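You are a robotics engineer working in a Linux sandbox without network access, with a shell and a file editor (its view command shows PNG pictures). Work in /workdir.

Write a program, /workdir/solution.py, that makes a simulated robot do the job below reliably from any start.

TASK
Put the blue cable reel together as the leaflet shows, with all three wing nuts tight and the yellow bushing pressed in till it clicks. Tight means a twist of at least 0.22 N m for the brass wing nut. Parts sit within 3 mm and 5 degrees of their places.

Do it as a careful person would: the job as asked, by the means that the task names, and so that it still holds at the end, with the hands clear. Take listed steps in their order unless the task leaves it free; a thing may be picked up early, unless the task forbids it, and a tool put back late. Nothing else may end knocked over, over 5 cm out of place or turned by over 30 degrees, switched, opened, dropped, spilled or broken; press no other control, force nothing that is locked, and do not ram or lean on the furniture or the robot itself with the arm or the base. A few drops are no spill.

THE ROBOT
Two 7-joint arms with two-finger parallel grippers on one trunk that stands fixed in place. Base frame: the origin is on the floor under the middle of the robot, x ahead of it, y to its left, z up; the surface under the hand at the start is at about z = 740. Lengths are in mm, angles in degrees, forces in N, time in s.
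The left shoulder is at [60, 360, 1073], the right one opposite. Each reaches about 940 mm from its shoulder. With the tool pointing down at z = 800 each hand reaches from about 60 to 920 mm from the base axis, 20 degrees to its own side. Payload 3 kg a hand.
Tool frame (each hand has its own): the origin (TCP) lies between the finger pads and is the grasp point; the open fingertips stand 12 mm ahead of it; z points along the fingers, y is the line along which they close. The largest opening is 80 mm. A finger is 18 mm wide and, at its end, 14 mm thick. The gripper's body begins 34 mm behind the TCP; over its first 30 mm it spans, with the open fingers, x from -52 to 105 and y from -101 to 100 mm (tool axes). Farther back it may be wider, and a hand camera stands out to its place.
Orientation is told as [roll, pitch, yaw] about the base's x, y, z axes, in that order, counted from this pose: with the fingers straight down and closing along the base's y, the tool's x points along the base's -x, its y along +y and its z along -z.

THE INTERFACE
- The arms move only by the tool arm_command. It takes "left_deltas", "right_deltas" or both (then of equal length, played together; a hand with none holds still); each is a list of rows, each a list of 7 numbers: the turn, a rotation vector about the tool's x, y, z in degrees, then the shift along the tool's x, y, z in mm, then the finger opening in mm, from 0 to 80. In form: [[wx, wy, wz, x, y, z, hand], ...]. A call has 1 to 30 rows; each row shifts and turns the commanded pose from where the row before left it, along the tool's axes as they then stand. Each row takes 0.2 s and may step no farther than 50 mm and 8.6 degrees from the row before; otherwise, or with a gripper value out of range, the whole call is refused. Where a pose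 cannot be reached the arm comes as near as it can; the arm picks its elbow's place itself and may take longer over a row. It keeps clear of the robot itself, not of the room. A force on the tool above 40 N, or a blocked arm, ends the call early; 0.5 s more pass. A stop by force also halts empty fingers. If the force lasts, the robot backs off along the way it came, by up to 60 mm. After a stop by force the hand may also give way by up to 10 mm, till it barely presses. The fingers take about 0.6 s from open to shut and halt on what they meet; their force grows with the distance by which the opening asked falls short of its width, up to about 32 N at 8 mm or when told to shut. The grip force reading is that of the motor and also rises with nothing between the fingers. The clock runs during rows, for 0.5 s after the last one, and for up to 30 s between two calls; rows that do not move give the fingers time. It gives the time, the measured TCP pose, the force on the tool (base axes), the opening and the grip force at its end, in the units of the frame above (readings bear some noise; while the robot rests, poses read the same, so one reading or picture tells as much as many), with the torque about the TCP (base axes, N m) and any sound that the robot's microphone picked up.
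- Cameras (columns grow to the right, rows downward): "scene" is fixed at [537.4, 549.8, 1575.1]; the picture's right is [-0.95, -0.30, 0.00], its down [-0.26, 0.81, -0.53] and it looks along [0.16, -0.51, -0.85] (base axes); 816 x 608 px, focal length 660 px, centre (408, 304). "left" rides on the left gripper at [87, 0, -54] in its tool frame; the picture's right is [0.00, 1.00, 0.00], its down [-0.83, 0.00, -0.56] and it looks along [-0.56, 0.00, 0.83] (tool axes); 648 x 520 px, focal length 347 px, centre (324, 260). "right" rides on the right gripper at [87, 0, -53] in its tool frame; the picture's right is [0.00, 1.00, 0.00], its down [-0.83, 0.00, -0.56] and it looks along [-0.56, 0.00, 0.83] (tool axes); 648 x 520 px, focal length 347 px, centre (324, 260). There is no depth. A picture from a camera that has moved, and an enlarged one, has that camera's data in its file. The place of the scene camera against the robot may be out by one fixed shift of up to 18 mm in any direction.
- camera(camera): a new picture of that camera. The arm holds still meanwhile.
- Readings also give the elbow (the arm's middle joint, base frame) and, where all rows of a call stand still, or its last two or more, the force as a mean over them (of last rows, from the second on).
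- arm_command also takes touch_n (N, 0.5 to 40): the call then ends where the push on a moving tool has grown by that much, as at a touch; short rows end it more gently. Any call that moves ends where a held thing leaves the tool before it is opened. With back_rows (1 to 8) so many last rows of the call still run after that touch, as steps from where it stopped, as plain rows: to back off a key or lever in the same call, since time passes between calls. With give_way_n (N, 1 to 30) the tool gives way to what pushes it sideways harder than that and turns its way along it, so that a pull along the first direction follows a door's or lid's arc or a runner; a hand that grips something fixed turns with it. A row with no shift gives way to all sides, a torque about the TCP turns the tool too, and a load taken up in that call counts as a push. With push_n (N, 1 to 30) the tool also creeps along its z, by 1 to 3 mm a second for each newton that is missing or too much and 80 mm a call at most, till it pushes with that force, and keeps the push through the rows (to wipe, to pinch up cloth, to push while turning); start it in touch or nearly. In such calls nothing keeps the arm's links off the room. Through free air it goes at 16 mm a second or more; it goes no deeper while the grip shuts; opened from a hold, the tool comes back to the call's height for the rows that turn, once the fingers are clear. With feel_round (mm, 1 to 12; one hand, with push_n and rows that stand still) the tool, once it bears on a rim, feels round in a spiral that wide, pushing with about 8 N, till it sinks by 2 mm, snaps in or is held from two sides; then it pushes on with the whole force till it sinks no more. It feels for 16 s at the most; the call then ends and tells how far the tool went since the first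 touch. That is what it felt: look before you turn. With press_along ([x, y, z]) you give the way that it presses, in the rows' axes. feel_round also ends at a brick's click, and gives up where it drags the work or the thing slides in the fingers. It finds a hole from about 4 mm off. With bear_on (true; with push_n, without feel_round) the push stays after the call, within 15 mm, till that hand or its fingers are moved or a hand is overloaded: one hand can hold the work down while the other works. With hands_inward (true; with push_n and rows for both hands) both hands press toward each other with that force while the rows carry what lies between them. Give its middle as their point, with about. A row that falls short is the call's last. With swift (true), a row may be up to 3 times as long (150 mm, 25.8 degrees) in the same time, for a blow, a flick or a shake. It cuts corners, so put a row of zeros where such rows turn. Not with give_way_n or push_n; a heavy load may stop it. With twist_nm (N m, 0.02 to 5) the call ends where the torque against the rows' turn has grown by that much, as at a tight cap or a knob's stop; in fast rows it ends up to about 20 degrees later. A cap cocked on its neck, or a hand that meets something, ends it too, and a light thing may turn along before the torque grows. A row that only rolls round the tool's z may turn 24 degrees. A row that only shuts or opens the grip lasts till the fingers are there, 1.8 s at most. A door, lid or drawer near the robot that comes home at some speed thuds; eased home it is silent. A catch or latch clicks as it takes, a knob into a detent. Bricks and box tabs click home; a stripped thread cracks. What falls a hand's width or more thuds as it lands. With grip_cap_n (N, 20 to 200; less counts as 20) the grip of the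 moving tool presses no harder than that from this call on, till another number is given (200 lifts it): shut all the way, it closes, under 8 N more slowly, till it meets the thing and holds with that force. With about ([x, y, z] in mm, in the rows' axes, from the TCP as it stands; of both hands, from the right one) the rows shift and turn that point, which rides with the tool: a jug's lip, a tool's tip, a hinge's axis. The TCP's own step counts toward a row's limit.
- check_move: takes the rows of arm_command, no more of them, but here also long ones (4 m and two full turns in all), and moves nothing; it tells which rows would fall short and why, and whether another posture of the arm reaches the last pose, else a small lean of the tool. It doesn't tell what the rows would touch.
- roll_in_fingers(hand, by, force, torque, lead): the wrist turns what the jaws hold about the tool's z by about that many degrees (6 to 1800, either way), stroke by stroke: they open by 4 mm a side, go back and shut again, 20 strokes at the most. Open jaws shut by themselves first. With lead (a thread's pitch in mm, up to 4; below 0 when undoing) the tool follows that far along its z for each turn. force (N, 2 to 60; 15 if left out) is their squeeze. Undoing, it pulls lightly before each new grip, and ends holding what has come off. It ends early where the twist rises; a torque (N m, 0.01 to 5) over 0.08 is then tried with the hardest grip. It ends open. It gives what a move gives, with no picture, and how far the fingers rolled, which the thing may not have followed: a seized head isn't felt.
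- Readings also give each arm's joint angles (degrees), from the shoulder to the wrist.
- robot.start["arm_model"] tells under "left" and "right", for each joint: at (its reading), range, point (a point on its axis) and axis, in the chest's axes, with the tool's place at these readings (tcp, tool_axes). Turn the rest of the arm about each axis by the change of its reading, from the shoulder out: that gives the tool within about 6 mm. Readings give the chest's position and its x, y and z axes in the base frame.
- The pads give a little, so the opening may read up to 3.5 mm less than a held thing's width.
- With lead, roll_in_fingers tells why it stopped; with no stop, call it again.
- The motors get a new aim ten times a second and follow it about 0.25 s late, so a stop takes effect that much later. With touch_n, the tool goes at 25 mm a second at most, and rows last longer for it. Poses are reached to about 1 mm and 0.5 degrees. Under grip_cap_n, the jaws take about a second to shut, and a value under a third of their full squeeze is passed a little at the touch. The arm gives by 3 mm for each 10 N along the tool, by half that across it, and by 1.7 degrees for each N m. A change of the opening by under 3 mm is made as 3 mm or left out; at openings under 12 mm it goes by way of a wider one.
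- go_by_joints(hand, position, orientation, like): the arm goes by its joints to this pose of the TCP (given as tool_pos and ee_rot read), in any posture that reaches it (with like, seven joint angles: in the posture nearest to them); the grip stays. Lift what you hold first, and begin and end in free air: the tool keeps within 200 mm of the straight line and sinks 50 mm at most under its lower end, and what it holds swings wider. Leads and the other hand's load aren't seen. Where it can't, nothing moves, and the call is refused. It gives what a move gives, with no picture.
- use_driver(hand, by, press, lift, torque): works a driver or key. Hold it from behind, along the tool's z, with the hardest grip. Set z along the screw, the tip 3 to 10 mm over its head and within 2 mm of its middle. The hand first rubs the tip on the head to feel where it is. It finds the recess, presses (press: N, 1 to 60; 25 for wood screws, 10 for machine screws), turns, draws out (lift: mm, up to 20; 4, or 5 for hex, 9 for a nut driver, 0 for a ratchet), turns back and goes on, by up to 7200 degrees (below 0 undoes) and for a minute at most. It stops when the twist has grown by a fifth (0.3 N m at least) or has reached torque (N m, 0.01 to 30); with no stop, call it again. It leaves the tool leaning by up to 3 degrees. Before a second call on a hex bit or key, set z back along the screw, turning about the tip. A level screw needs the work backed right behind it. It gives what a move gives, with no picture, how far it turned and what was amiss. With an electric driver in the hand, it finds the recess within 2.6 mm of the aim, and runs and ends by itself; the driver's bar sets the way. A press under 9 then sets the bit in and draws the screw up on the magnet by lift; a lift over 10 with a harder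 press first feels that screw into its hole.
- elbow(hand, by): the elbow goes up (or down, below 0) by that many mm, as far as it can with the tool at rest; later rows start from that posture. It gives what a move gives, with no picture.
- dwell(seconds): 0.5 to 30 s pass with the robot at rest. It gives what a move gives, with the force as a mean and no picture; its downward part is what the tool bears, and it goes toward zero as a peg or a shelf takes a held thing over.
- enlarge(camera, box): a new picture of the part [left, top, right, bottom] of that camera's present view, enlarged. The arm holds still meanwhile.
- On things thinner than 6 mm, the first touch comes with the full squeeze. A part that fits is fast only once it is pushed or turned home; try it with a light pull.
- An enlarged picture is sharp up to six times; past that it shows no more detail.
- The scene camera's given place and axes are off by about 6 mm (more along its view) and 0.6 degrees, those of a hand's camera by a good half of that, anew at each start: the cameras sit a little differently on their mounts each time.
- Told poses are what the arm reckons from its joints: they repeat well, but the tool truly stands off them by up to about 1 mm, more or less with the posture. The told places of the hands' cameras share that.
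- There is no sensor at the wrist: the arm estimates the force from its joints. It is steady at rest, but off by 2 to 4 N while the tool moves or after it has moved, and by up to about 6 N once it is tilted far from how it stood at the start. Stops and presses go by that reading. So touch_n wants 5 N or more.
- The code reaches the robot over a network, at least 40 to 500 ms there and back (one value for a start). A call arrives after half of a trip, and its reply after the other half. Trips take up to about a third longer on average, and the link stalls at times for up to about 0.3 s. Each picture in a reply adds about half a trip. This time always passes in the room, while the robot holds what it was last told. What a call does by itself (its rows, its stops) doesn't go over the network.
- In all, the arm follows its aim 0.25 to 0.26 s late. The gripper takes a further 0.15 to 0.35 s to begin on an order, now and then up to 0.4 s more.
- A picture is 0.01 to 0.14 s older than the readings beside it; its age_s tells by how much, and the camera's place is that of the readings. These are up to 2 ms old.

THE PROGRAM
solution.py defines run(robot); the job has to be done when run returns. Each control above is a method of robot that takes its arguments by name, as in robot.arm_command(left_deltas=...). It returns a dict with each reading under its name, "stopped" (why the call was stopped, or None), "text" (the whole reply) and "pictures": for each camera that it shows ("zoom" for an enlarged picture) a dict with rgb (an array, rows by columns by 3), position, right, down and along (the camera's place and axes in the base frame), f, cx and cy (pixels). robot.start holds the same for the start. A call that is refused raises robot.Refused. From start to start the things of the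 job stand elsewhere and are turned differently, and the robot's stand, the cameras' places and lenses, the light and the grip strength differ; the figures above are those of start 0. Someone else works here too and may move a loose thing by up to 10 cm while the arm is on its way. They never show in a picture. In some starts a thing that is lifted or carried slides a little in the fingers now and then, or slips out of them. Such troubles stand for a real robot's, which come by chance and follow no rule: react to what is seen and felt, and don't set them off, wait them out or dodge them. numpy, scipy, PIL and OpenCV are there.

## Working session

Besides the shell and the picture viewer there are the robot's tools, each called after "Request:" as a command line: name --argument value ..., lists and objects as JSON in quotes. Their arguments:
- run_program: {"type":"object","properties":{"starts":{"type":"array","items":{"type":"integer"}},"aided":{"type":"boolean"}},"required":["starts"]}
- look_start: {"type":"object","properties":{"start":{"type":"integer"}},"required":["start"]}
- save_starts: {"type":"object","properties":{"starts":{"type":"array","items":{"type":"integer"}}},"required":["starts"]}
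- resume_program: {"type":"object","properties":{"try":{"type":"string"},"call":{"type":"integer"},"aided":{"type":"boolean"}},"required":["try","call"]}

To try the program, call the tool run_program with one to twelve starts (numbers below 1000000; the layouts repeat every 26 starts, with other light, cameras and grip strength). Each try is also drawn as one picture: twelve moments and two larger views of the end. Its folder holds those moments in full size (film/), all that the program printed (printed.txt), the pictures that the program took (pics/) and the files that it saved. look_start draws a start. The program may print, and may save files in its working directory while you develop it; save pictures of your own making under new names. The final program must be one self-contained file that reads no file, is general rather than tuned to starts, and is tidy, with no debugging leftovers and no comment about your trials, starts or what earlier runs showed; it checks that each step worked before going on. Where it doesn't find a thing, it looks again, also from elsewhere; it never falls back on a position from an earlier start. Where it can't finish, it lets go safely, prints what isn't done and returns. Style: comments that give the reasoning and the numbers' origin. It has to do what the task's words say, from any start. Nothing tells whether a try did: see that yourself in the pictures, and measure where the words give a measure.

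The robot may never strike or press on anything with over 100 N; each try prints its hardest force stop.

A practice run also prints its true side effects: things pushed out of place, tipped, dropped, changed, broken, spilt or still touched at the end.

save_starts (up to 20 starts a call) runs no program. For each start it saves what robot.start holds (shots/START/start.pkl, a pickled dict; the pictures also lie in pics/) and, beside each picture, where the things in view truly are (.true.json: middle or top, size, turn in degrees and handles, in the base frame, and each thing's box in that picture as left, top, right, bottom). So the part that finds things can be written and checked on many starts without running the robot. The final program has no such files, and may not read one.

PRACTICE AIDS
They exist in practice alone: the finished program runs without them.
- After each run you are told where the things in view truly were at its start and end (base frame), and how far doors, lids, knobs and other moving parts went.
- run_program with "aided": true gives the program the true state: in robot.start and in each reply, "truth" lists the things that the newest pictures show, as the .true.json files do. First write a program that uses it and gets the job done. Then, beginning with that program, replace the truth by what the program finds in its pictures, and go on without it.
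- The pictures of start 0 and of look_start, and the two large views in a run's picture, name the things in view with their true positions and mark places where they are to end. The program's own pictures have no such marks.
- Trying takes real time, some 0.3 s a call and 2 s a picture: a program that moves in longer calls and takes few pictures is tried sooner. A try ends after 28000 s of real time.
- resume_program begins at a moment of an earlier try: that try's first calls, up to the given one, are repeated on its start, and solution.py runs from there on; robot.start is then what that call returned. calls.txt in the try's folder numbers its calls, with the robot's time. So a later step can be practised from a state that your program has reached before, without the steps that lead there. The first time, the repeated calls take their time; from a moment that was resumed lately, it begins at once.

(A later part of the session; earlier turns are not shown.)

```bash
            pose, share = fit(part, view, pose, (1, 1, 0.3, 0.3, 0.3, 1), frame=nudge(*middle_of(part, pose)))
        tool = pose @ hold.pose
        if share < SURE[part] or not is_clear(nudge(z=1) @ tool, hold.opening, self.obstacles(thing), 1):
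            raise Astray(thing)
        thing.pose = pose
        # Pads that lean across a stave tip it. The hand stands aside, so that the foot does not shove the comb.
        tool = nudge(*0.7 * (pose - tool @ squared(inv(tool) @ pose, hold))[:2, 3]) @ tool
        arm.go(tool @ nudge(z=-back))
        # A low thing that lies is taken as deep as can be: with the fingertips on its floor.
        room = apply(tool, under_hand(hold.opening))[:, 2].min() - apply(pose, cloud(part))[:, 2].min()
        sink = room + 5 if pose[2, 2] < 0.9 and 0 < room < 3.5 else 0
        arm.move(tool, nudge(z=-sink) @ tool, step=5, touch_n=6 if sink else 8)
        if norm((arm.pose - tool)[:3, 3]) < 3 + sink:
            arm.set_grip(0)
            # The pads give by up to 3.5 mm.
            if abs(arm.width - hold.width) < 3.5:
                arm.thing, arm.hold, arm.held = thing, hold, squared(inv(arm.pose) @ pose, hold)
                arm.go(nudge(z=6) @ arm.aim, step=3)
                return
            arm.set_grip(hold.opening)
        arm.go(tool @ nudge(z=-back))
        raise Astray(thing)

    def free_spots(self, arm, thing):
        """Places on this arm's side of the table with room all round, the best first."""
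        outlines = [(footprint(part, pose), 130 if part is LowerFlange else 60) for part, pose in self.obstacles(thing)]

        def cost(place):
            gaps = [norm(points - place[:2, 3], axis=1).min() - thing.part.radius - room for points, room in outlines]
            return apart(place, thing.pose) - 10 * min(*gaps, 0) + 10 * max(apart(place, arm.shoulder) - REACH + 40, 0)

        near = int(BRINK + max(thing.part.radius, thing.part.height / 3))
        places = [upright((x, y * arm.outward), TABLE) for x in range(near, 860, 15) for y in range(60, 480, 15)]
        return distinct(sorted(places, key=cost), 70)[:3]

    def set_down(self, arm, pose):
        """Carries what is held to a pose on the table, lowers it by touch and lets go."""
        arm.carry(pose, self.obstacles(arm.thing))
        tool = pose @ inv(arm.held)
        arm.move(nudge(z=12) @ tool, step=10, touch_n=8)
        arm.move(nudge(z=-12) @ tool, step=3, touch_n=6)
        back = approach(arm.thing.part, arm.hold)
        arm.set_grip(arm.hold.opening)
        arm.go(arm.aim @ nudge(z=-back), step=10)

    def stand_free(self, thing):
        """Stands a thing that lies, is hemmed in or is far off where there is room, or gets it a step nearer to that."""
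        part = thing.part
        for (angle, attitudes), side in itertools.product(rests(part), (thing.pose[1, 3], -thing.pose[1, 3])):
            arm = self.arms[int(side < 0)]
            spots = self.free_spots(arm, thing)
            if part.height < 25 and self.seats(UpperFlange) and angle < 45:
                # Beside so low a part the hand can lean far enough only on the brink of the reel.
                spots += [upright(self.reel[:3, 3] + 95 * unit(way * arm.outward), DECK) for way in (60, 100, 140)]
            targets = [spot @ nudge(rz=yaw) @ attitude
                       for spot, yaw, attitude in itertools.product(spots, around(12), attitudes)]
            hold, target = self.choose_hold(arm, thing, all_holds(part), targets)
            if hold:
                self.grip(self.arm_on(side), thing, hold)
                self.set_down(arm, target)
                return
        self.drag_free(thing)

    def ways_out(self, arm, thing):
        """Level shifts that get a thing to where it can be gripped, the best first."""
        obstacles = self.obstacles(thing)
        relief, points = Relief(obstacles), apply(thing.pose, cloud(thing.part)[:300])
        middle = points.mean(0)
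        grips = [(thing.pose @ hold.pose, hold.opening) for hold in all_holds(thing.part)]
        grips = [(tool, opening) for tool, opening in grips if tilt(tool) < 25 and is_clear(tool, opening, ())]
        grips = grips[::len(grips) // 25 + 1]

        def crowding(shifts):
            moved = points + shifts[:, None]
            return np.clip(relief.heights[relief.cells(moved)] - moved[..., 2], 0, 10).mean()

        def is_free(tool, opening):
            return arm.stretch(tool) < 0 and all(is_clear(nudge(z=z) @ tool, opening, obstacles, 6) for z in (0, 40))

        def cost(way):
            """What it runs into on the way; then what is round it, how far off it is and whether it can be gripped."""
            return (3 * crowding(np.linspace(0, way, 12)) + norm(way) / 1000 + crowding(way + grid(30, 15) - 8 * UP)
                    + max(apart(nudge(*middle + way), arm.shoulder) - (REACH - 130), 0) / 100
                    + (not any(is_free(nudge(*way) @ tool, opening) for tool, opening in grips)))

        # The thing has to stay well within the table.
        return sorted((way for length in (35, 70, 110, 160) for way in length * unit(around(16))
                       if (middle + way)[0] > BRINK + 20 and abs(middle + way)[1] < 480), key=cost)

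    def drag_free(self, thing):
        """Slides a thing that leaves no room for the fingers, with their tips pressed on top of it."""
        obstacles, points = self.obstacles(thing), apply(thing.pose, cloud(thing.part))
        top = points.mean(0)
        arm = self.arm_on(top[1])
        bearing = heading(top - arm.shoulder[:3, 3])
        if thing.part is UpperFlange:
            top -= 90 * unit(bearing)       # it has a hole in its middle
        top[2] = points[norm(points[:, :2] - top[:2], axis=1) < 15, 2].max()
        # Leaning back, the hand reaches further; it then touches with the rim of its 18 mm wide fingertips.
        tools = [hand_pose(top + 9 * np.sin(np.radians(lean)) * UP, yaw, lean * unit(bearing - 90))
                 @ nudge(z=-FINGERTIP) for lean in (0, 25, 42) for yaw in around(24)]
        tools = [tool for tool in sorted(tools, key=lambda tool: 10 * tilt(tool) + abs(arm.wrist(tool)))
                 if arm.stretch(tool) < 8 and all(is_clear(nudge(z=z) @ tool, 14, obstacles, 2) for z in (0, 60))]
        for way, tool in itertools.product(self.ways_out(arm, thing), tools):
            if (all(is_clear(nudge(*way * part) @ tool, 14, obstacles, 2) for part in (0.33, 0.67, 1))
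                    and arm.reaches(nudge(z=100) @ tool, tool, nudge(*way) @ tool)):
                arm.travel(nudge(z=12) @ tool, grip=14)
                arm.move(nudge(z=-8) @ tool, step=3, touch_n=5)
                arm.move(nudge(*way) @ arm.aim, step=6, push_n=6, press_along=arm.downward())
                arm.rise()
                thing.pose = nudge(*way) @ thing.pose
                return
        raise Stuck(f"no way to grip the {thing.part.name}")

    def take(self, side, thing, seats):
        """Picks a thing up so that it can go to one of the seats. Returns the arm and that seat."""
        self.busy = thing
        for _ in range(6):
            arm = self.arm_on(side)
            hold, target = self.choose_hold(arm, thing, fitting_holds(thing.part), [self.reel @ seat for seat in seats])
            if hold:
                self.grip(arm, thing, hold)
                return arm, inv(self.reel) @ target
            self.stand_free(thing)
            self.find_again(thing)
        raise Stuck(f"no way to grip the {thing.part.name}")

    def free_hands(self):
        """Stands what is held on the table and lifts both hands, a leaning one last."""
        for arm in sorted(self.arms, key=lambda arm: tilt(arm.pose)):
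            if thing := arm.thing:
                foot = at_height(thing.pose, lowest(thing.part, thing.pose))
                self.set_down(arm, nudge(*(self.free_spots(arm, thing)[0] - foot)[:3, 3]) @ thing.pose)
            arm.rise()

    def recover(self):
        """After a mishap: frees the hands, and finds the thing concerned and the reel anew."""
        self.free_hands()
        if self.busy in self.loose:
            self.find_again(self.busy)
        self.look_at_reel(self.inner_arm())
        if not self.seats(UpperFlange) and apart(self.best_place(), self.reel) > 30:
            self.draw_reel_near()

    # ---- putting a part in its place

    @staticmethod
    def see_held(arm):
        """A picture, in which the held part is found: it can slide and swing between the pads."""
        view = arm.look()
        if abs(arm.width - arm.hold.width) > 4:
            raise Astray(arm.thing)
        pose, share = locate_held(arm.thing.part, view, arm.thing.pose)
        if share > 0.4:
            arm.thing.pose, arm.held = pose, inv(arm.pose) @ pose
        return view

    def bring(self, arm, wait):
        """Carries the held part to a pose in the reel's frame and looks at both. Returns the picture."""
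        for _ in range(3):
            if apart(arm.thing.pose, self.reel @ wait) > 25 or (arm.thing.pose - self.reel @ wait)[2, 3] > 50:
                arm.carry(self.reel @ wait, self.obstacles(arm.thing))
            arm.move(self.reel @ wait @ inv(arm.held), step=10, rest=2, touch_n=8)
            view = self.see_held(arm)
            # The upper flange hides the reel, which was looked at just before; a nut is aimed at its rod alone.
            if arm.thing.part in (UpperFlange, Nut) or self.see_reel(view, close=True):
                return view
            self.look_at_reel(arm)
        raise Stuck("lost sight of the reel")

    def lower(self, arm, seat, entry, touch):
        """Lowers the held part by touch from entry mm over its seat. Returns how high it stays."""
        tool = self.reel @ seat @ inv(arm.held)
        # First across, then down in two stages, each of which makes up for the miss of the one before.
        for height in (max((arm.aim - tool)[2, 3], entry + 6), entry + 3, -8):
            if arm.move(nudge(z=height) @ tool, step=4, rest=1, touch_n=touch)["stopped"]:
                break
        return (arm.pose - tool)[2, 3]

    def insert(self, arm, seat, wait, entry, touch=6):
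        """Sets the held part in its seat. wait: where to look at both; entry: the height at which they meet."""
        knack = self.knack[arm.thing.part]
        # The seats have about 1 mm of play. The reel's turn is seen less well than its place, so a
        # stave mostly misses along its groove, the seat's y.
        for shift in np.array([(0, 0), (0, 1.4), (0, -1.4), (0, 0), (1.3, 0), (-1.3, 0), (0, 2.5), (0, -2.5)]):
            self.bring(arm, seat @ wait)
            if -5 < self.lower(arm, seat @ nudge(*knack + shift), entry, touch) < 2.5:
                # Much of a miss is the camera's, and will be the same for the next part of this kind.
                knack += shift / 2
                return
            arm.go(at_height(arm.aim, (self.reel @ seat @ inv(arm.held))[2, 3] + wait[2, 3]), step=6)
        raise Astray(arm.thing)

    def note_fitted(self, thing, seat):
        self.loose.remove(thing)
        self.fitted.append((thing.part, seat))

    def let_go(self, arm, seat):
        """Opens just enough to keep off the neighbours, and looks whether all is in its place."""
        self.note_fitted(arm.thing, seat)
        arm.set_grip(arm.width + 12)
        arm.go(nudge(z=22) @ arm.aim, step=8)
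        self.check_reel(arm)

    # ---- the leaflet's steps

    def fit_tube(self):
        tube = self.things(Tube)[0]
        arm, seat = self.take(tube.pose[1, 3], tube, SEATS[Tube])
        # The spigot stands 13 mm proud of the tube's seat.
        self.insert(arm, seat, nudge(z=21), 13)
        self.let_go(arm, seat)

    def next_slot(self, also_taken=()):
        """A free slot beside the staves that are in, and the turn that makes it face the comb."""
        free, taken = self.free_seats(Stave, also_taken), [*self.seats(Stave), *also_taken]
        beside = [slot for slot in free if any(apart(slot, other) < 80 for other in taken)] or free
        # Of two equal turns, the one that draws the hand in is the better.
        return min(((slot, wrap(60 * self.stave_side - heading((self.reel @ slot)[:3, 0]))) for slot in beside),
                   key=lambda item: abs(item[1] - 20 * self.stave_side * bool(also_taken)), default=(None, None))

    def turn_reel(self, arm, slot):
        """By the stave that has just gone in, turns the reel until the next slot faces the comb.

        After the last one, two rods are turned to the side that has two wing nuts.
        """
        turn = self.next_slot([slot])[1]
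        if turn is None:
            side, inward = np.sign(np.median([nut.pose[1, 3] for nut in self.things(Nut)])), 20 * self.stave_side
            turn = wrap(-90 * side - heading(self.reel[:3, 0]) - inward, 120) + inward
        # As the staves leave the comb there is more room for the reel; it is eased there on the way.
        shift = (self.best_place() - self.reel)[:3, 3]
        shift *= 15 / max(norm(shift), 15)
        tool, turn = arm.pose, np.clip(turn, -75, 75)
        way = [nudge(*shift * part) @ about(self.reel[:3, 3], turn * part) @ tool for part in np.arange(1, 13) / 12]
        if arm.reaches(way[-1]):
            arm.move(*way, touch_n=14)
            moved = arm.pose @ inv(tool) @ self.reel
            self.reel = upright(moved[:3, 3], TABLE, heading(moved[:3, 0]))

    def fit_stave(self):
        """Each stave goes in beside the last, so the leaflet's three neighbours come first."""
        stave = min(self.things(Stave), key=lambda thing: apart(thing.pose, self.reel) + 3 * tilt(thing.pose))
        arm, slot = self.take(self.stave_side, stave, [self.next_slot()[0]])
        # It comes in from outside, where its slanting sides leave room, 9 mm over the groove's floor.
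        self.insert(arm, slot, nudge(x=20, z=17), 9)
        self.turn_reel(arm, slot)
        self.let_go(arm, slot)

    def fit_upper_flange(self):
        flange = self.things(UpperFlange)[0]
        self.look_at_reel(self.arm_on(flange.pose[1, 3]))
        arm, seat = self.take(flange.pose[1, 3], flange, SEATS[UpperFlange])
        # The rods' tips meet its underside 19 mm before it seats.
        self.insert(arm, seat, nudge(z=32), 20, touch=8)
        self.let_go(arm, seat)

    def hold_reel(self, holder, rod):
        """Presses the reel down with shut fingers, leaning away from the hand that turns a nut on that rod.

        Returns the pose by which the hand can leave again.
        """
        centre = at_height(self.reel, DECK)[:3, 3]
        # At least 130 degrees round from the rod the two hands clear each other.
        angles = [angle for angle in around(36) if abs(wrap(angle - heading(rod - centre[:2]))) >= 130]
        for angle in sorted(angles, key=lambda angle: abs(wrap(angle - 95 * holder.outward))):
            tool = hand_pose(centre + 96 * unit(angle) + 14 * UP, angle + 180, 38 * unit(angle + 90))
            outside = nudge(*60 * unit(angle)) @ at_height(tool, 975)
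            if holder.reaches(outside, tool):
                holder.travel(outside, grip=0)
                holder.go(nudge(z=12) @ tool, rest=1)
                if holder.move(nudge(z=-12) @ tool, step=3, touch_n=6)["stopped"]:
                    # With 15 N near the rim, friction holds well over the 1 N m that a nut gets at most.
                    holder.move(rest=4, push_n=15, bear_on=True, press_along=holder.downward())
                    return outside
        raise Stuck("the other hand cannot hold the reel")

    def start_nut(self, arm, seat):
        """Sets the held nut on its rod, whose tip then reaches 5 mm into it, and gives it half a turn."""
        for _ in range(4):
            view = self.bring(arm, nudge(z=26) @ seat)
            goal = at_height(self.reel @ seat, TABLE)
            rod, share = locate(Rod, view, goal, 7, 0, [(Nut, arm.thing.pose)])
            if share < SURE[Rod]:
                self.look_at_reel(arm)
                continue
            self.reel = nudge(*(rod - goal)[:2, 3]) @ self.reel
            if self.lower(arm, seat, 11, 5) > 9:
                arm.move(rest=3, push_n=4, feel_round=2)
            if 3 < (arm.thing.pose - self.reel @ seat)[2, 3] < 9:
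                # A light push lets the thread catch.
                arm.move(*[about(arm.thing.pose[:3, 3], -angle) @ arm.aim for angle in range(30, 181, 30)], push_n=3)
                return
            arm.go(nudge(z=20) @ arm.aim, step=6)
        raise Astray(arm.thing)

    def is_on_rod(self, nut, seat):
        x, y, z = (inv(self.reel @ seat) @ nut.pose)[:3, 3]
        return np.hypot(x, y) < 6 and -4 < z < 10 and nut.pose[2, 2] > 0.95

    def fit_nut(self):
        pairs = itertools.product(sorted(self.things(Nut), key=lambda thing: thing.pose[1, 3]),
                                  sorted(self.free_seats(Nut), key=lambda seat: (self.reel @ seat)[1, 3]))
        # A nut that a mishap has left on its rod must not be pulled at.
        nut, seat = min(pairs, key=lambda pair: not self.is_on_rod(*pair))
        self.busy, side = nut, (self.reel @ seat - self.reel)[1, 3]
        arm = self.arm_on(side)
        # Over strokes that start at this yaw the camera stays on the side away from the other hand.
        first = 95 - 90 * arm.outward
        if self.is_on_rod(nut, seat):
            winding = Winding(arm, nut, first)
            winding.take_up()
        else:
            self.look_at_reel(arm)
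            seat = seat @ nudge(rz=first + 6 - heading(self.reel[:3, 0]))
            arm, seat = self.take(side, nut, [seat, seat @ nudge(rz=180)])
            if abs(wrap(yaw_and_lean(self.reel @ seat @ arm.hold.pose)[0] - first)) > 90:
                seat = seat @ nudge(rz=180)
            self.start_nut(arm, seat)
            winding = Winding(arm, nut, first)
            winding.run_down()
        holder = self.right if arm is self.left else self.left
        outside = self.hold_reel(holder, winding.rod)
        tight = winding.tighten()
        holder.go(nudge(z=15) @ holder.aim, outside)
        if not tight:
            raise Astray(nut)
        self.note_fitted(nut, upright(seat[:2, 3], DECK - TABLE, heading((inv(self.reel) @ nut.pose)[:3, 0])))

    def press_home(self, arm, bushing, seat):
        """Presses on the bushing's cap until it clicks."""
        tool = hand_pose(apply(self.reel @ seat, (Bushing.height + FINGERTIP) * UP), yaw_and_lean(arm.pose)[0])
        # The arm was measured to give by 0.65 mm a newton. Short steps add 4 N each, up to the robot's
        # own stop at 40 N; long ones overrun that stop by up to 12 N, for the stiffest fit of 45 N.
        for step in (2.5, 8, 8):
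            if arm.clicked:
                break
            arm.go(nudge(z=10) @ tool, step=6)
            # Opened by 22 mm, the fingertips bear on the cap on both sides of its bore.
            arm.set_grip(22)
            arm.move(nudge(z=-6) @ tool, step=2, touch_n=6)
            if abs(arm.pose - tool)[2, 3] > 4:
                raise Astray(bushing)
            for _ in range(int(40 / step)):
                if arm.clicked or arm.press(step):
                    break
        if not arm.clicked:
            raise Stuck("the bushing does not click")

    def fit_bushing(self):
        bushing = self.things(Bushing)[0]
        self.look_at_reel(self.arm_on(bushing.pose[1, 3]))
        arm, seat = self.take(bushing.pose[1, 3], bushing, SEATS[Bushing])
        arm.clicked = False
        # Set in the collar it rests 1 mm over its seat, with its cap 12 mm over its foot.
        self.insert(arm, nudge(z=1) @ seat, nudge(z=22), 11)
        arm.set_grip(arm.width + 12)
        self.press_home(arm, bushing, seat)
        self.note_fitted(bushing, seat)
        arm.rise()

    def remaining(self):
        """The parts still to be fitted, in the leaflet's order, each with its step."""
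        order = ((Tube, 1, self.fit_tube), (Stave, 6, self.fit_stave), (UpperFlange, 1, self.fit_upper_flange),
                 (Nut, 3, self.fit_nut), (Bushing, 1, self.fit_bushing))
        return [(part, step) for part, count, step in order for _ in range(count - len(self.seats(part)))]

    def assemble(self):
        self.get_ready()
        # A part that slips or is moved is an everyday matter; being stuck gets three more tries in all.
        patience = {Astray: 18, Stuck: 3}
        upset = False
        while self.remaining():
            try:
                if upset:
                    self.recover()
                upset = False
                self.remaining()[0][1]()
            except (Astray, Stuck) as mishap:
                upset, self.busy = True, getattr(mishap, "thing", self.busy)
                patience[type(mishap)] -= 1
                if patience[type(mishap)] < 0:
                    raise
        # A bushing that has clicked must not be pulled at again, so this last look is only for the report.
        arm = self.inner_arm()
        if not any(self.is_seated(self.look_at_reel(arm, yaw * arm.outward), *self.fitted[-1]) for yaw in (0, -70)):
            raise Stuck("the bushing has clicked, but is not seen in its place")

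    def withdraw(self):
        """Takes the hands away. What is still held is let go only once it rests on something."""
        with contextlib.suppress(Stuck, Astray):
            self.free_hands()
        for arm in self.arms:
            with contextlib.suppress(Stuck, Astray):
                if arm.thing:
                    arm.move(at_height(arm.aim, TABLE), step=5, touch_n=6)
                    arm.set_grip(arm.hold.opening)
                arm.park()


def run(robot):
    job = Assembly(robot)
    try:
        job.assemble()
        print("The reel is together.")
    except Exception as reason:     # whatever it is, the hands have to be taken away and the state told
        undone = ", ".join(part.name for part, _ in job.remaining()) or "nothing"
        print(f"Stopped: {reason}. Not fitted: {undone}.")
    job.withdraw()
P
python3 - <<'P'
import sys; sys.path.insert(0,'/workdir/dev')
from ed import *
sub(A,'''def at_height(pose, z):''','''def about(point, angle):
    """A turn about the vertical through a point."""
    return nudge(*point) @ nudge(rz=angle) @ nudge(*-point)


def at_height(pose, z):''')
sub(A,'''DOWN = np.diag''','''BRINK = 570.0                               # least x for things on the table: its edge is seen 37 mm nearer
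DOWN = np.diag''')
sub(D,'''    def wrist(self, tool):''','''    def downward(self):
        """Straight down, in the tool's axes."""
        return (-self.pose[2, :3]).tolist()

    def wrist(self, tool):''')
sub('dev/sum.sh',"screw_down\\S*","(?:tighten|run_down)\\S*")
sub('dev/seg.sh',"s/screw_down<fit_nut/sd/","s/<fit_nut//")
P
./mk.sh; awk 'length($0)>120 {print FILENAME":"FNR": "$0}' src/*.py; python3 /tmp/t.py | cut -c1-40; sed -i "s/'calibrate_cameras'/'calibrate_cameras'/" dev/plan.py; python3 dev/plan.py stave 3; python3 dev/plan.py "axle tube" 2
```

```text
2109 solution.py
src/e_job.py:564:         """Stands a thing that lies, is hemmed in or is far off where there is room, or gets it a step nearer to that."""
upper flange 163 0.3s [((45, 0), 40), ((
axle tube 3480 0.3s [((32, 0), 156), ((3
stave 3024 0.3s [((7, 0), 42), ((7, 3), 
wing nut 3186 0.8s [((14, 0), 130), ((14
bushing 9588 4.0s [((39, 0), 504), ((39,
STUCK start0 back [963.  94.] h-51 3s
ok start10 back [625. 209.] h140 g70/20 >up(606,405) g7/0 1s
ok start9 front [686. 183.] h-58 g70/20 >up(651,375) g7/0 1s
ok start0 lie [877.  77.] h-174 g31/20 >lie(575,472) g31/20 >up(615,315) g31/0 5s
STUCK start4 lie [957.  83.] h128 3s
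```

```bash
cd /workdir && awk 'length>120 {print FILENAME": "FNR": "length}' src/*.py; sed -n 555,575p src/e_job.py; cat mk.sh; wc -l src/*.py
```

```text
src/e_job.py: 564: 121
        arm.carry(pose, self.obstacles(arm.thing))
        tool = pose @ inv(arm.held)
        arm.move(nudge(z=12) @ tool, step=10, touch_n=8)
        arm.move(nudge(z=-12) @ tool, step=3, touch_n=6)
        back = approach(arm.thing.part, arm.hold)
        arm.set_grip(arm.hold.opening)
        arm.go(arm.aim @ nudge(z=-back), step=10)

    def stand_free(self, thing):
        """Stands a thing that lies, is hemmed in or is far off where there is room, or gets it a step nearer to that."""
        part = thing.part
        for (angle, attitudes), side in itertools.product(rests(part), (thing.pose[1, 3], -thing.pose[1, 3])):
            arm = self.arms[int(side < 0)]
            spots = self.free_spots(arm, thing)
            if part.height < 25 and self.seats(UpperFlange) and angle < 45:
                # Beside so low a part the hand can lean far enough only on the brink of the reel.
                spots += [upright(self.reel[:3, 3] + 95 * unit(way * arm.outward), DECK) for way in (60, 100, 140)]
            targets = [spot @ nudge(rz=yaw) @ attitude
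                       for spot, yaw, attitude in itertools.product(spots, around(12), attitudes)]
            hold, target = self.choose_hold(arm, thing, all_holds(part), targets)
            if hold:
#!/bin/bash
cd /workdir; if [ "$1" = final ]; then cat src/[a-e]*.py > solution.py; else cat src/[a-e]*.py dev/wrap.py $2 > solution.py; fi; python3 -m py_compile solution.py && wc -l solution.py
   109 src/a_geometry.py
   317 src/b_parts.py
   406 src/c_vision.py
   234 src/d_arm.py
   926 src/e_job.py
  1992 total
```

```bash
cd /workdir && cat src/e_job.py | sed -n 1,480p
```

```text
# ---------------------------------------------------------------- ways to hold the parts

# pose: the tool in the part's frame; cost: how much worse than the plain hold; opening: to come
# with; width: what the gripper reads when it has the part.
Hold = collections.namedtuple("Hold", "pose cost opening width")

# Near the top, so that the fingertips stay over the neighbours that the part is set between.
PLAIN = {Tube: Hold(hand_pose(83 * UP, 0), 0, 56, 31.8),
         Stave: Hold(hand_pose(92 * UP, 90), 0, 30, 7.2),
         UpperFlange: Hold(hand_pose(29.5 * UP, 0), 0, 70, 44.8),
         Nut: Hold(hand_pose(15.5 * UP, 0), 0, 30, 13.6),
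         Bushing: Hold(hand_pose(26 * UP, 0), 0, 64, 39.0)}


def fitting_holds(part):
    """The holds from above in which a part can go into its place."""
    plain = PLAIN[part]
    if part is Stave:
        # Off the middle, or leaning along or across the wall, the hand gets to the back of the comb too.
        choices = itertools.product((-90, 90), (0, -10, 10), (0, -8, 8, -15, 15), (0, -3, 3, -6, 6))
        return [plain._replace(pose=about(Stave.axis, offset) @ nudge(*plain.pose[:3, 3], ry=across)
                               @ nudge(rz=yaw) @ DOWN @ nudge(ry=along),
                               cost=3 * abs(offset) + 6 * abs(along) + 20 * abs(across))
                for yaw, offset, along, across in choices]
    if part is Nut:
        # The pads hold the hub; the wings fit between them up to 30 degrees askew.
        return [plain._replace(pose=nudge(rz=yaw + askew) @ plain.pose, cost=10 * abs(askew))
                for yaw in (0, 180) for askew in (0, -18, 18)]
    return [plain._replace(pose=nudge(rz=yaw) @ plain.pose) for yaw in around(12)]


def pinches(part):
    """The lines along which the pads can close on a part: middle, yaw, opening and width."""
    sizes = PLAIN[part].opening, PLAIN[part].width
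    if part is Stave:
        # From edge to edge, allowing for the 7 degrees by which it rocks on its back, or across the wall.
        return ([((-5.4, 0, z), yaw, 80, 70.0) for z in (84, 66, 48) for yaw in (0, 7, -7, 180, 187, 173)]
                + [(apply(about(Stave.axis, offset), 88 * UP), offset + yaw, 22, sizes[1])
                   for offset in (0, -18, 18) for yaw in (-90, 90)])
    if part is Nut:
        # By the hub, or from one wing's tip to the other's.
        return ([(5 * UP, yaw, *sizes) for yaw in (0, 180, 20, 160, 200, 340)]
                + [(14 * UP, yaw, 50, 33.0) for yaw in (90, 270)])
    heights, count = {Tube: ((80, 55), 12), UpperFlange: ((29.5,), 12), Bushing: ((16,), 24)}[part]
    return [(z * UP, yaw, *sizes) for z in heights for yaw in around(count)]


@functools.lru_cache(None)
def all_holds(part):
    """Also the holds from the side, for a part that lies, leans, is hemmed in or is far off."""
    small = part.height < 25
    swings = 0, *np.outer((21, 38, 53, 70, 90, 112, 135, 160, 180)[:9 if small else 5], (-1, 1)).flat
    choices = itertools.product(pinches(part), (0, 3, 6, 8, 10, 12, 14), (0, -5, 5) if small else (0,), swings)
    holds = [Hold(hand_pose(middle, yaw) @ nudge(ry=swing) @ nudge(x=aside, z=-back),
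                  50 + abs(swing) + 5 * (back + abs(aside)), opening, width)
             for (middle, yaw, opening, width), back, aside, swing in choices]

    def bites(hold):
        """Whether the open hand clears the part, whose whole width lies at least 1.5 mm within the pads' rims."""
        points = apply(inv(hold.pose), skin(part)[0][::5])
        x, y, z = points.T
        between = y[(abs(x) < 7.5) & (z > -8) & (z < FINGERTIP - 1.5)]
        return len(between) and np.ptp(between) > hold.width - 1.5 and not in_hand(points, hold.opening, 0.5).any()

    holds = fitting_holds(part) + list(filter(bites, holds))
    return holds + [hold._replace(pose=end_for_end(part) @ hold.pose) for hold in holds if part in (Stave, Tube)]


def rests(part):
    """Attitudes in which a part can be let go, the best first: standing, else lying level.

    By their centres of mass, the small parts right themselves from a tilt of up to 45 degrees.
    """
    for angle in {Nut: (0, 20, 33, Nut.on_side), Bushing: (0, 20, 33, 75), UpperFlange: (0,)}.get(part, (0, 90)):
        turns = [nudge(rx=tip) if part is Nut else nudge(ry=tip) for tip in {angle, -angle}]
        turns += [end_for_end(part)] * (part in (Stave, Tube) and angle == 0)
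        # The fingertips may come down 3 mm before the part does.
        yield angle, [nudge(*-middle_of(part, turn)[:2], 3 - lowest(part, turn)) @ turn for turn in turns]


def squared(held, hold):
    """A part's pose in the tool's frame once the pads have turned it flat to them and centred it."""
    normal = held[:3, :3] @ unit(heading(hold.pose[:3, 1]))
    held = nudge(0, 0, 0, *np.degrees(np.cross(normal, (0, 1, 0)))) @ held
    return nudge(y=-apply(held, hold.pose[:3, 3])[1]) @ held


def approach(part, hold):
    """How far back along its fingers the hand has to start, for the tips to be 6 mm short of the part."""
    points = apply(inv(hold.pose), cloud(part))
    return FINGERTIP + 6 - points[abs(points[:, 0]) < 24, 2].min()


# ---------------------------------------------------------------- turning a wing nut

class Winding:
    """Turns a nut clockwise on its rod, whose thread has a pitch of 1 mm and is 6 mm long.

    Angles count clockwise from the hand's yaw at the start of a stroke.
    """
    STIFFNESS = 0.003       # N m a degree past the seat, measured with the wrist
    TIGHT = 0.3             # the task's 0.22 N m, and a margin for the reading

    def __init__(self, arm, nut, first):
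        self.arm, self.nut, self.first = arm, nut, first
        self.rod, self.height = nut.pose[:2, 3], nut.pose[2, 3] - DECK
        self.wings = (first - heading(nut.pose[:3, 0]) + 30) % 180 - 30
        self.past = 0.0     # how far it is beyond its seat

    def over(self, angle, lift=0.0):
        """The hand's pose: its fingertips follow the hub down, and stay 5 mm over the flange."""
        return hand_pose((*self.rod, DECK + 17 + max(self.height, 2) + lift), self.first - angle)

    def wind_back(self, angle, to, lift=0.0):
        """Lifted 18 mm, the fingertips pass over the wings. Only rows that do nothing but roll may turn fast."""
        arm, over = self.arm, self.over
        arm.move(*arm.path(arm.aim, over(angle, lift)), over(angle, 18), over(to, 18), over(to, 7), over(to, lift),
                 turn=22)
        if (arm.pose - over(to, lift))[2, 3] > 3.5:
            raise Astray(self.nut)

    def run_down(self):
        """Spins a nut that has had its first half turn down to its seat.

        The fingers stand astride the hub and push the wings, which lag 38 degrees behind. At the
        seat the wings start to press the jaws apart.
        """
        arm, angle, self.height = self.arm, 180, 5.5
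        arm.set_grip(22)
        arm.go(self.over(angle), grip=18)
        while arm.squeeze < 3 and self.height > 0:
            self.wind_back(angle - 20, 0)
            # Near the seat the strokes are cut short, or the whole reel would turn along.
            for angle in (210,) if self.height > 1 else (70, 140, 210):
                arm.move(self.over(angle), turn=22)
                if arm.squeeze >= 3:
                    break
            self.height -= 0.5
        self.wings = angle - 38
        arm.set_grip(24)

    def take_up(self):
        """Comes back to a nut that was left on its rod. It may be nearly tight, so the first stroke is short."""
        self.arm.travel(self.over(self.wings + 25, 18), grip=24)
        self.wind_back(self.wings + 25, self.wings + 25)
        self.past = 130

    def tighten(self):
        """Turns on with the jaws shut on the hub. Returns whether the nut is tight.

        The pads' rims drive the wings, which now lag by 31 degrees. The aim is 160 degrees past the
        seat, for twice the twist asked for.
        """
        arm, stalls, tight = self.arm, 0, False
        for _ in range(40):
            if self.wings > 150:
                self.wind_back(self.wings + 25, self.wings - 155, -2)
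                self.wings, self.height = self.wings - 180, max(self.height - 0.5, 0)
            arm.go(self.over(self.wings + 25, -2))
            arm.set_grip(0)
            if abs(arm.width - PLAIN[Nut].width) > 2.5:
                break
            # From about 1.5 N m on the wings would pry the jaws apart.
            end = min(self.wings + max(160 - self.past, 30), 179)
            stopped = arm.move(self.over(end + 31, -2), turn=6, twist_nm=1.0)["stopped"]
            gain = max((self.first - yaw_and_lean(arm.pose)[0] + 60) % 360 - 60 - 31 - self.wings, 0)
            # The wrist's friction falsifies the twist reading by up to 0.25 N m, but not its drop on letting go.
            loaded = arm.twist
            arm.set_grip(24)
            twist = loaded - arm.twist
            # Too little twist for the angle shows that the seat came later than was thought.
            self.wings, self.past = self.wings + gain, min(self.past + gain, 70 + max(twist, 0) / self.STIFFNESS)
            # A nut can catch on the flange, which a new grip mostly gets past; five stalls are its end.
            stalls += bool(stopped and gain < 10)
            if tight := twist > self.TIGHT and (self.past > 145 or stalls >= 5):
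                break
        arm.set_grip(24)
        arm.rise()
        self.nut.pose = upright(self.rod, DECK + self.height, self.first - self.wings)
        return tight


# ---------------------------------------------------------------- the job

# The least share of a part's edges that has to be met in a picture: more than chance edges of the
# table and of other parts give, and less than a dim or blurred picture leaves.
SURE = {LowerFlange: 0.55, UpperFlange: 0.65, ClosedReel: 0.5, Tube: 0.6, Stave: 0.62, Nut: 0.45, Bushing: 0.5,
        Rod: 0.6}
# The same for a part in any attitude, in several pictures at once.
FOUND = {UpperFlange: 0.7, Tube: 0.66, Stave: 0.7, Nut: 0.55, Bushing: 0.6}

# Seats in the lower flange's frame, measured on parts pushed into place.
SEATS = {Tube: [nudge(z=17, rz=yaw) for yaw in around(12)],
         Stave: [nudge(z=8, rz=yaw) @ nudge(*-Stave.axis) for yaw in around(6) + 30],
         UpperFlange: [nudge(z=96, rz=yaw) for yaw in around(3)],
         Nut: [nudge(*rod[:2], DECK - TABLE) for rod in LowerFlange.rods],
         Bushing: [nudge(z=115, rz=yaw) for yaw in around(12)]}


class Thing:
    def __init__(self, part, pose):
        self.part, self.pose = part, pose


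class Assembly:
    def __init__(self, robot):
        self.left, self.right = self.arms = Arm(robot, "left"), Arm(robot, "right")
        self.reel = None        # pose of the lower flange
        self.fitted = []        # (part, pose in the lower flange's frame) of all that is in place
        self.loose = []         # the things on the table
        self.busy = None        # the thing that was worked on last
        self.stave_side = 0     # the sign of the comb's y
        self.knack = collections.defaultdict(lambda: np.zeros(2))   # by kind, the shift with which parts go in

    # ---- what is where

    def arm_on(self, side):
        """The hand on the side with that sign of y, with the other one out of its way."""
        arm, other = self.arms if side > 0 else self.arms[::-1]
        if other.pose[1, 3] * other.outward < 390 or other.pose[2, 3] < 990:
            other.park()
        return arm

    def inner_arm(self):
        """The hand that is nearer to the middle, and so has the shorter way to the reel."""
        return self.arm_on(-self.left.pose[1, 3] - self.right.pose[1, 3])

    def on_reel(self):
        return [(part, self.reel @ pose) for part, pose in self.fitted]

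    def obstacles(self, but=None):
        return ([(LowerFlange, self.reel)] + self.on_reel()
                + [(thing.part, thing.pose) for thing in self.loose if thing is not but])

    def things(self, part):
        return [thing for thing in self.loose if thing.part is part]

    def seats(self, part):
        return [pose for kind, pose in self.fitted if kind is part]

    def free_seats(self, part, also_taken=()):
        taken = [*self.seats(part), *also_taken]
        return [seat for seat in SEATS[part] if all(apart(seat, other) > 30 for other in taken)]

    @staticmethod
    def look_round(arm, place, yaws=(0, -80), back=120, z=1015):
        """Pictures of the table round a place. Yaw 0 sees it from the robot's side, -90 from the arm's own."""
        views = []
        for yaw in np.multiply(yaws, arm.outward):
            arm.travel(arm.within_reach(hand_pose((*(place - back * unit(yaw)[:2]), z), yaw), 60), grip=80)
            views.append(arm.look())
        return views

    @staticmethod
    def detect(part, views, count):
        """Up to count standing parts of a kind, the surest first."""
        floor = TABLE + 8 * (part is Stave)     # the comb's base is 8 mm thick
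        found = []
        finder = yellow_spots if part in (Nut, Bushing) else scan
        guesses = distinct([guess for view in views for guess in finder(part, view, floor, min(count + 2, 5))], 10)
        for guess in guesses:
            # Each picture is fitted on its own, as the cameras need not be calibrated yet. From
            # afar a model is too small to tell anything.
            near = [view for view in views if apart(view.pose, guess) < SIGHT + 1.5 * (part.radius - Nut.radius)
                    and len(view.visible_edges(part, guess)) > 40]
            near.sort(key=lambda view: apart(view.pose, guess))
            pose, share = max((locate(part, view, guess, 13, 9 if part is Stave else 180) for view in near[:3]),
                              key=lambda result: result[1], default=(None, 0))
            # The best of several pictures is held to a higher mark.
            if share > SURE[part] + 0.13:
                found.append((pose, share))
                if part is Stave:
                    # The staves are as brown as the table, but each one tells where its neighbours stand.
                    guesses[:] = distinct(guesses + [pose @ nudge(*step) for step in Comb.steps], 10)
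        return distinct([pose for pose, _ in sorted(found, key=lambda item: -item[1])], part.radius)[:count]

    def survey(self):
        """Finds all parts, looking from more places for as long as one is missing."""
        wanted = {LowerFlange: 1, UpperFlange: 1, Tube: 1, Stave: 6, Nut: 3, Bushing: 1}
        found = {part: [] for part in wanted}
        views = []
        # The middle of each hand's share of the table, then its inner and its outer part.
        for x, y in ((710, 230), (780, 120), (720, 350)):
            for side in (-1, 1):
                views += self.look_round(self.arm_on(side), np.array([x, side * y]))
            found = {part: found[part] if len(found[part]) == count else self.detect(part, views, count)
                     for part, count in wanted.items()}
            missing = [part.name for part, count in wanted.items() if len(found[part]) < count]
            if not missing:
                break
        else:
            raise Stuck("could not find every " + ", ".join(missing))
        self.reel = found.pop(LowerFlange)[0]
        self.loose = [Thing(part, pose) for part, poses in found.items() for pose in poses]
        middle = np.mean(found[Stave], 0)
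        self.loose.append(Thing(Comb, upright(middle[:3, 3], TABLE, heading(middle[:3, 0]))))
        self.stave_side = np.sign(middle[1, 3])

    def guesses(self, thing, views, centre):
        """Poses that the thing might have, in any attitude, within some 140 mm of a place."""
        part, others = thing.part, self.obstacles(thing)
        if part is UpperFlange:
            # It is too broad to rest other than nearly level: low down, or on the staves or rods.
            return [locate(part, view, guess, 10)[0] for view in views[:2] for floor in (0, 12, 100, 114)
                    for guess in scan(part, view, TABLE + floor, 2) if floor < 50 or apart(guess, self.reel) < 100]
        if part in (Nut, Bushing):
            spots = [spot for floor in (TABLE, DECK)
                     for spot in distinct([spot for view in views for spot in yellow_spots(part, view, floor, 6)], 12)
                     if (floor == DECK) == (apart(spot, self.reel) < 120) and apart(spot, nudge(*centre)) < 200
                     and all(apart(spot, pose) > 15 for kind, pose in others if kind in (Nut, Bushing))]
            return [pose for spot in spots for pose in hunt(part, views, spot[None, :3, 3], 10, [], spot)]
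        # A stave or the tube may also lie on a flange or the comb.
        places = grid(120, 40) + (*centre, TABLE)
        relief = Relief([item for item in others if item[0] in (LowerFlange, UpperFlange, Comb)])
        raised = places + np.outer(np.minimum(relief.heights[relief.cells(places)] - TABLE, 16), UP)
        known = [pose for kind, pose in others if kind is part]
        return hunt(part, views, np.unique(np.vstack([places, raised]), axis=0), 20, known, thing.pose)

    def find_again(self, thing):
        """Looks for a thing that is not where it was: there first, then all round. It may have fallen over."""
        part, others = thing.part, self.obstacles(thing)
        known = [pose for kind, pose in others if kind is part]
        for shift in ((0, 0), (0, 0), *170 * unit(around(6) + 30)[:, :2]):
            centre = np.clip(thing.pose[:2, 3] + shift, (620, -450), (840, 450))
            views = self.look_round(self.arm_on(centre[1]), centre, (40, -35, -110, -185), 55, 970)
            near = [item for item in others if apart(item[1], nudge(*centre)) < 330 and item[0] is not Comb]
            fits = [fit_all(part, views, settled(part, guess), near) for guess in self.guesses(thing, views, centre)]
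            for pose, share in sorted(fits, key=lambda item: -item[1] - 0.03 * item[0][2, 2]):
                # Others of its kind may have been pushed a little, as with the comb.
                if share > FOUND[part] and not any(alike(part, pose, other, 15) for other in known):
                    thing.pose = settled(part, pose)
                    return
        raise Stuck(f"lost the {part.name}")

    def top_flange(self):
        """The flange by which the reel is seen from above, and its pose in the reel's frame."""
        return (ClosedReel, self.seats(UpperFlange)[0]) if self.seats(UpperFlange) else (LowerFlange, np.eye(4))

    def see_reel(self, view, close=False):
        """Updates the reel's pose from a picture. False if it is not about where it was.

        From close by too little of it is seen to search for it; then it is only trimmed.
        """
        part, local = self.top_flange()
        others = ([item for item in self.on_reel() if item[0] is not UpperFlange]
                  + [(thing.part, thing.pose) for thing in self.loose if apart(thing.pose, self.reel) < 170])
        if close:
            # The upper flange has 1 mm of play on the rods, and it is its own collar that takes the bushing.
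            model = UpperFlange if part is ClosedReel else part
            pose, share = fit(model, view, self.reel @ local, (0.5, 0.5, 0.3, 0, 0, 0.1), others)
        else:
            pose, share = locate(part, view, self.reel @ local, 12, 60 if part is ClosedReel else 15, others)
        if share > SURE[part]:
            self.reel = at_height(pose @ inv(local), TABLE)
        return share > SURE[part] - 0.2 * close

    def look_at_reel(self, arm, yaw=0.0, z=975.0):
        """Finds the reel anew from above, also if it has been moved."""
        for _ in range(3):
            arm.travel(arm.within_reach(hand_pose((*(self.reel[:3, 3] - 40 * unit(yaw))[:2], z), yaw)))
            view = arm.look()
            if self.see_reel(view):
                return view
            part, local = self.top_flange()
            for guess in scan(part, view, TABLE + local[2, 3], 2):
                if apart(guess, self.reel) < 150:
                    yaw_before = heading((self.reel @ local)[:3, 0])
                    pose = locate(part, view, guess @ nudge(rz=yaw_before), 12)[0]
                    self.reel = at_height(pose @ inv(local), TABLE)
                    break
            z += 25
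        raise Stuck("lost sight of the reel")

    def check_reel(self, arm):
        """Looks whether the parts on top are within the task's 3 mm and 5 degrees; any other is loose again."""
        doubtful = self.fitted[-1:] if self.seats(UpperFlange) else self.fitted
        for yaw in (0, -70 * arm.outward, -140 * arm.outward):
            view = self.look_at_reel(arm, yaw)
            doubtful = [item for item in doubtful if not self.is_seated(view, *item)]
            if not doubtful:
                return
        self.fitted = [item for item in self.fitted if all(item is not other for other in doubtful)]
        strays = [Thing(part, self.reel @ seat) for part, seat in doubtful]
        self.loose += strays
        for thing in strays:
            self.busy = thing
            self.find_again(thing)

    def is_seated(self, view, part, seat):
        part, goal = ClosedReel if part is UpperFlange else part, self.reel @ seat
        others = [item for item in self.on_reel() if apart(item[1], goal) > 1]
        pose, share = fit(part, view, goal, (2, 2, 2, 1.5, 1.5, 2 if part.symmetry else 0), others)
        miss = inv(goal) @ pose
        return share > SURE[part] and norm(miss[:3, 3]) < 3 and norm(turn_of(miss)) < 4

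    # ---- getting ready

    def best_place(self):
        """Where the reel is in reach of both hands and leaves the most room round the other parts."""
        room = {Nut: 115, Bushing: 75}      # from the rim, for the hand's body beside them
        things = [thing for thing in self.loose if all(thing is not arm.thing for arm in self.arms)]
        outlines = [footprint(thing.part, thing.pose) for thing in things]

        def cost(place):
            # The farthest wing nut stands some 40 mm beyond the middle.
            total = sum(3 * max(apart(place, arm.shoulder) - (REACH - 50), 0) for arm in self.arms)
            way = np.linspace(self.reel[:2, 3], place[:2, 3], 6)
            for thing, points in zip(things, outlines):
                gaps = norm(points[:, None] - way, axis=2).min(0) - LowerFlange.radius
                total += 50 * max(min(15, gaps[0] - 2) - gaps.min(), 0)
                total += max(room.get(thing.part, -100) - apart(place, thing.pose) + LowerFlange.radius, 0) / 2
            return total + 0.1 * apart(place, self.reel)

        # No nearer than x = 670, where the arms still have room to work side by side.
        return min((upright((x, y), TABLE) for x in range(670, 810, 6) for y in range(-60, 81, 6)), key=cost)

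    def rod_hold(self, arm, shift):
        """The hand's pose on the rod that leads in a shift: drawn by it, the flange follows without turning."""
        rod = max(apply(self.reel, LowerFlange.rods), key=lambda rod: rod @ shift)
        radial, bearing = heading(rod - self.reel[:3, 3]), heading(rod - arm.shoulder[:3, 3])
        # Leaning back, the hand reaches further; by the rod's very end it stays over the staves.
        for lean, z in itertools.product((0, 20, 35), (100, 119)):
            tools = [hand_pose(rod + z * UP, (bearing if lean else radial) + flip, lean * unit(bearing - 90))
                     for flip in (0, 180)]
            for tool in sorted(tools, key=lambda tool: abs(arm.wrist(tool))):
                if (arm.stretch(tool) < 8 and is_clear(tool, 24, self.obstacles(), 1.5)
                        and arm.reaches(nudge(z=50) @ tool, tool, nudge(*shift) @ tool)):
                    return tool
        return None

    def draw_reel_near(self):
        """Slides the open reel into the hands' common reach, as far as that can be done."""
        arm = self.arm_on(self.stave_side)
        for _ in range(4):
            self.look_at_reel(arm)
            shift = (self.best_place() - self.reel)[:3, 3]
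            if norm(shift) < 12 or (tool := self.rod_hold(arm, shift)) is None:
                return
            arm.travel(nudge(z=50) @ tool, grip=24)
            before = self.reel
            if not self.see_reel(arm.look()):
                continue
            tool = self.reel @ inv(before) @ tool
            arm.go(nudge(z=50) @ tool)
            if not arm.move(tool, step=8, touch_n=8)["stopped"]:
                arm.set_grip(0)
                if arm.width > 3:
                    arm.move(nudge(*shift) @ arm.aim, step=8, touch_n=12)
                    self.reel = nudge(*(arm.pose - tool)[:2, 3]) @ self.reel
                arm.set_grip(24)
        self.look_at_reel(arm)

    def calibrate_camera(self, side):
        arm = self.arm_on(side)
        # From all round and from several heights, the mount's error and the flange's place can be told apart.
        stations = (55, 950), (-25, 975), (-110, 930), (-190, 960)
        views = [self.look_at_reel(arm, yaw * arm.outward, z) for yaw, z in stations]
        self.reel, share = calibrate(views, self.reel)
        if share < SURE[LowerFlange]:
            raise Stuck(f"the {arm.side} camera's pictures do not agree")

    def get_ready(self):
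        self.survey()
        # The first calibration is for gripping a rod. The later ones are finer, as the reel is then nearer.
        self.calibrate_camera(self.stave_side)
        self.draw_reel_near()
        self.calibrate_camera(-self.stave_side)
        self.calibrate_camera(self.stave_side)

    # ---- taking a part

    def choose_hold(self, arm, thing, holds, targets):
        """The best hold that is clear and in reach where the thing is and at one of the targets, and that target."""
        obstacles = self.obstacles(thing)

        def strain(tool):
            stretch, wrist = arm.stretch(tool), abs(arm.wrist(tool))
            if stretch > 8 or wrist > 170 or tool[2, 2] > -0.05:
                return np.inf
            return 10 * max(stretch + 8, 0) + wrist / 5 + 5 * max(wrist - 145, 0)
```

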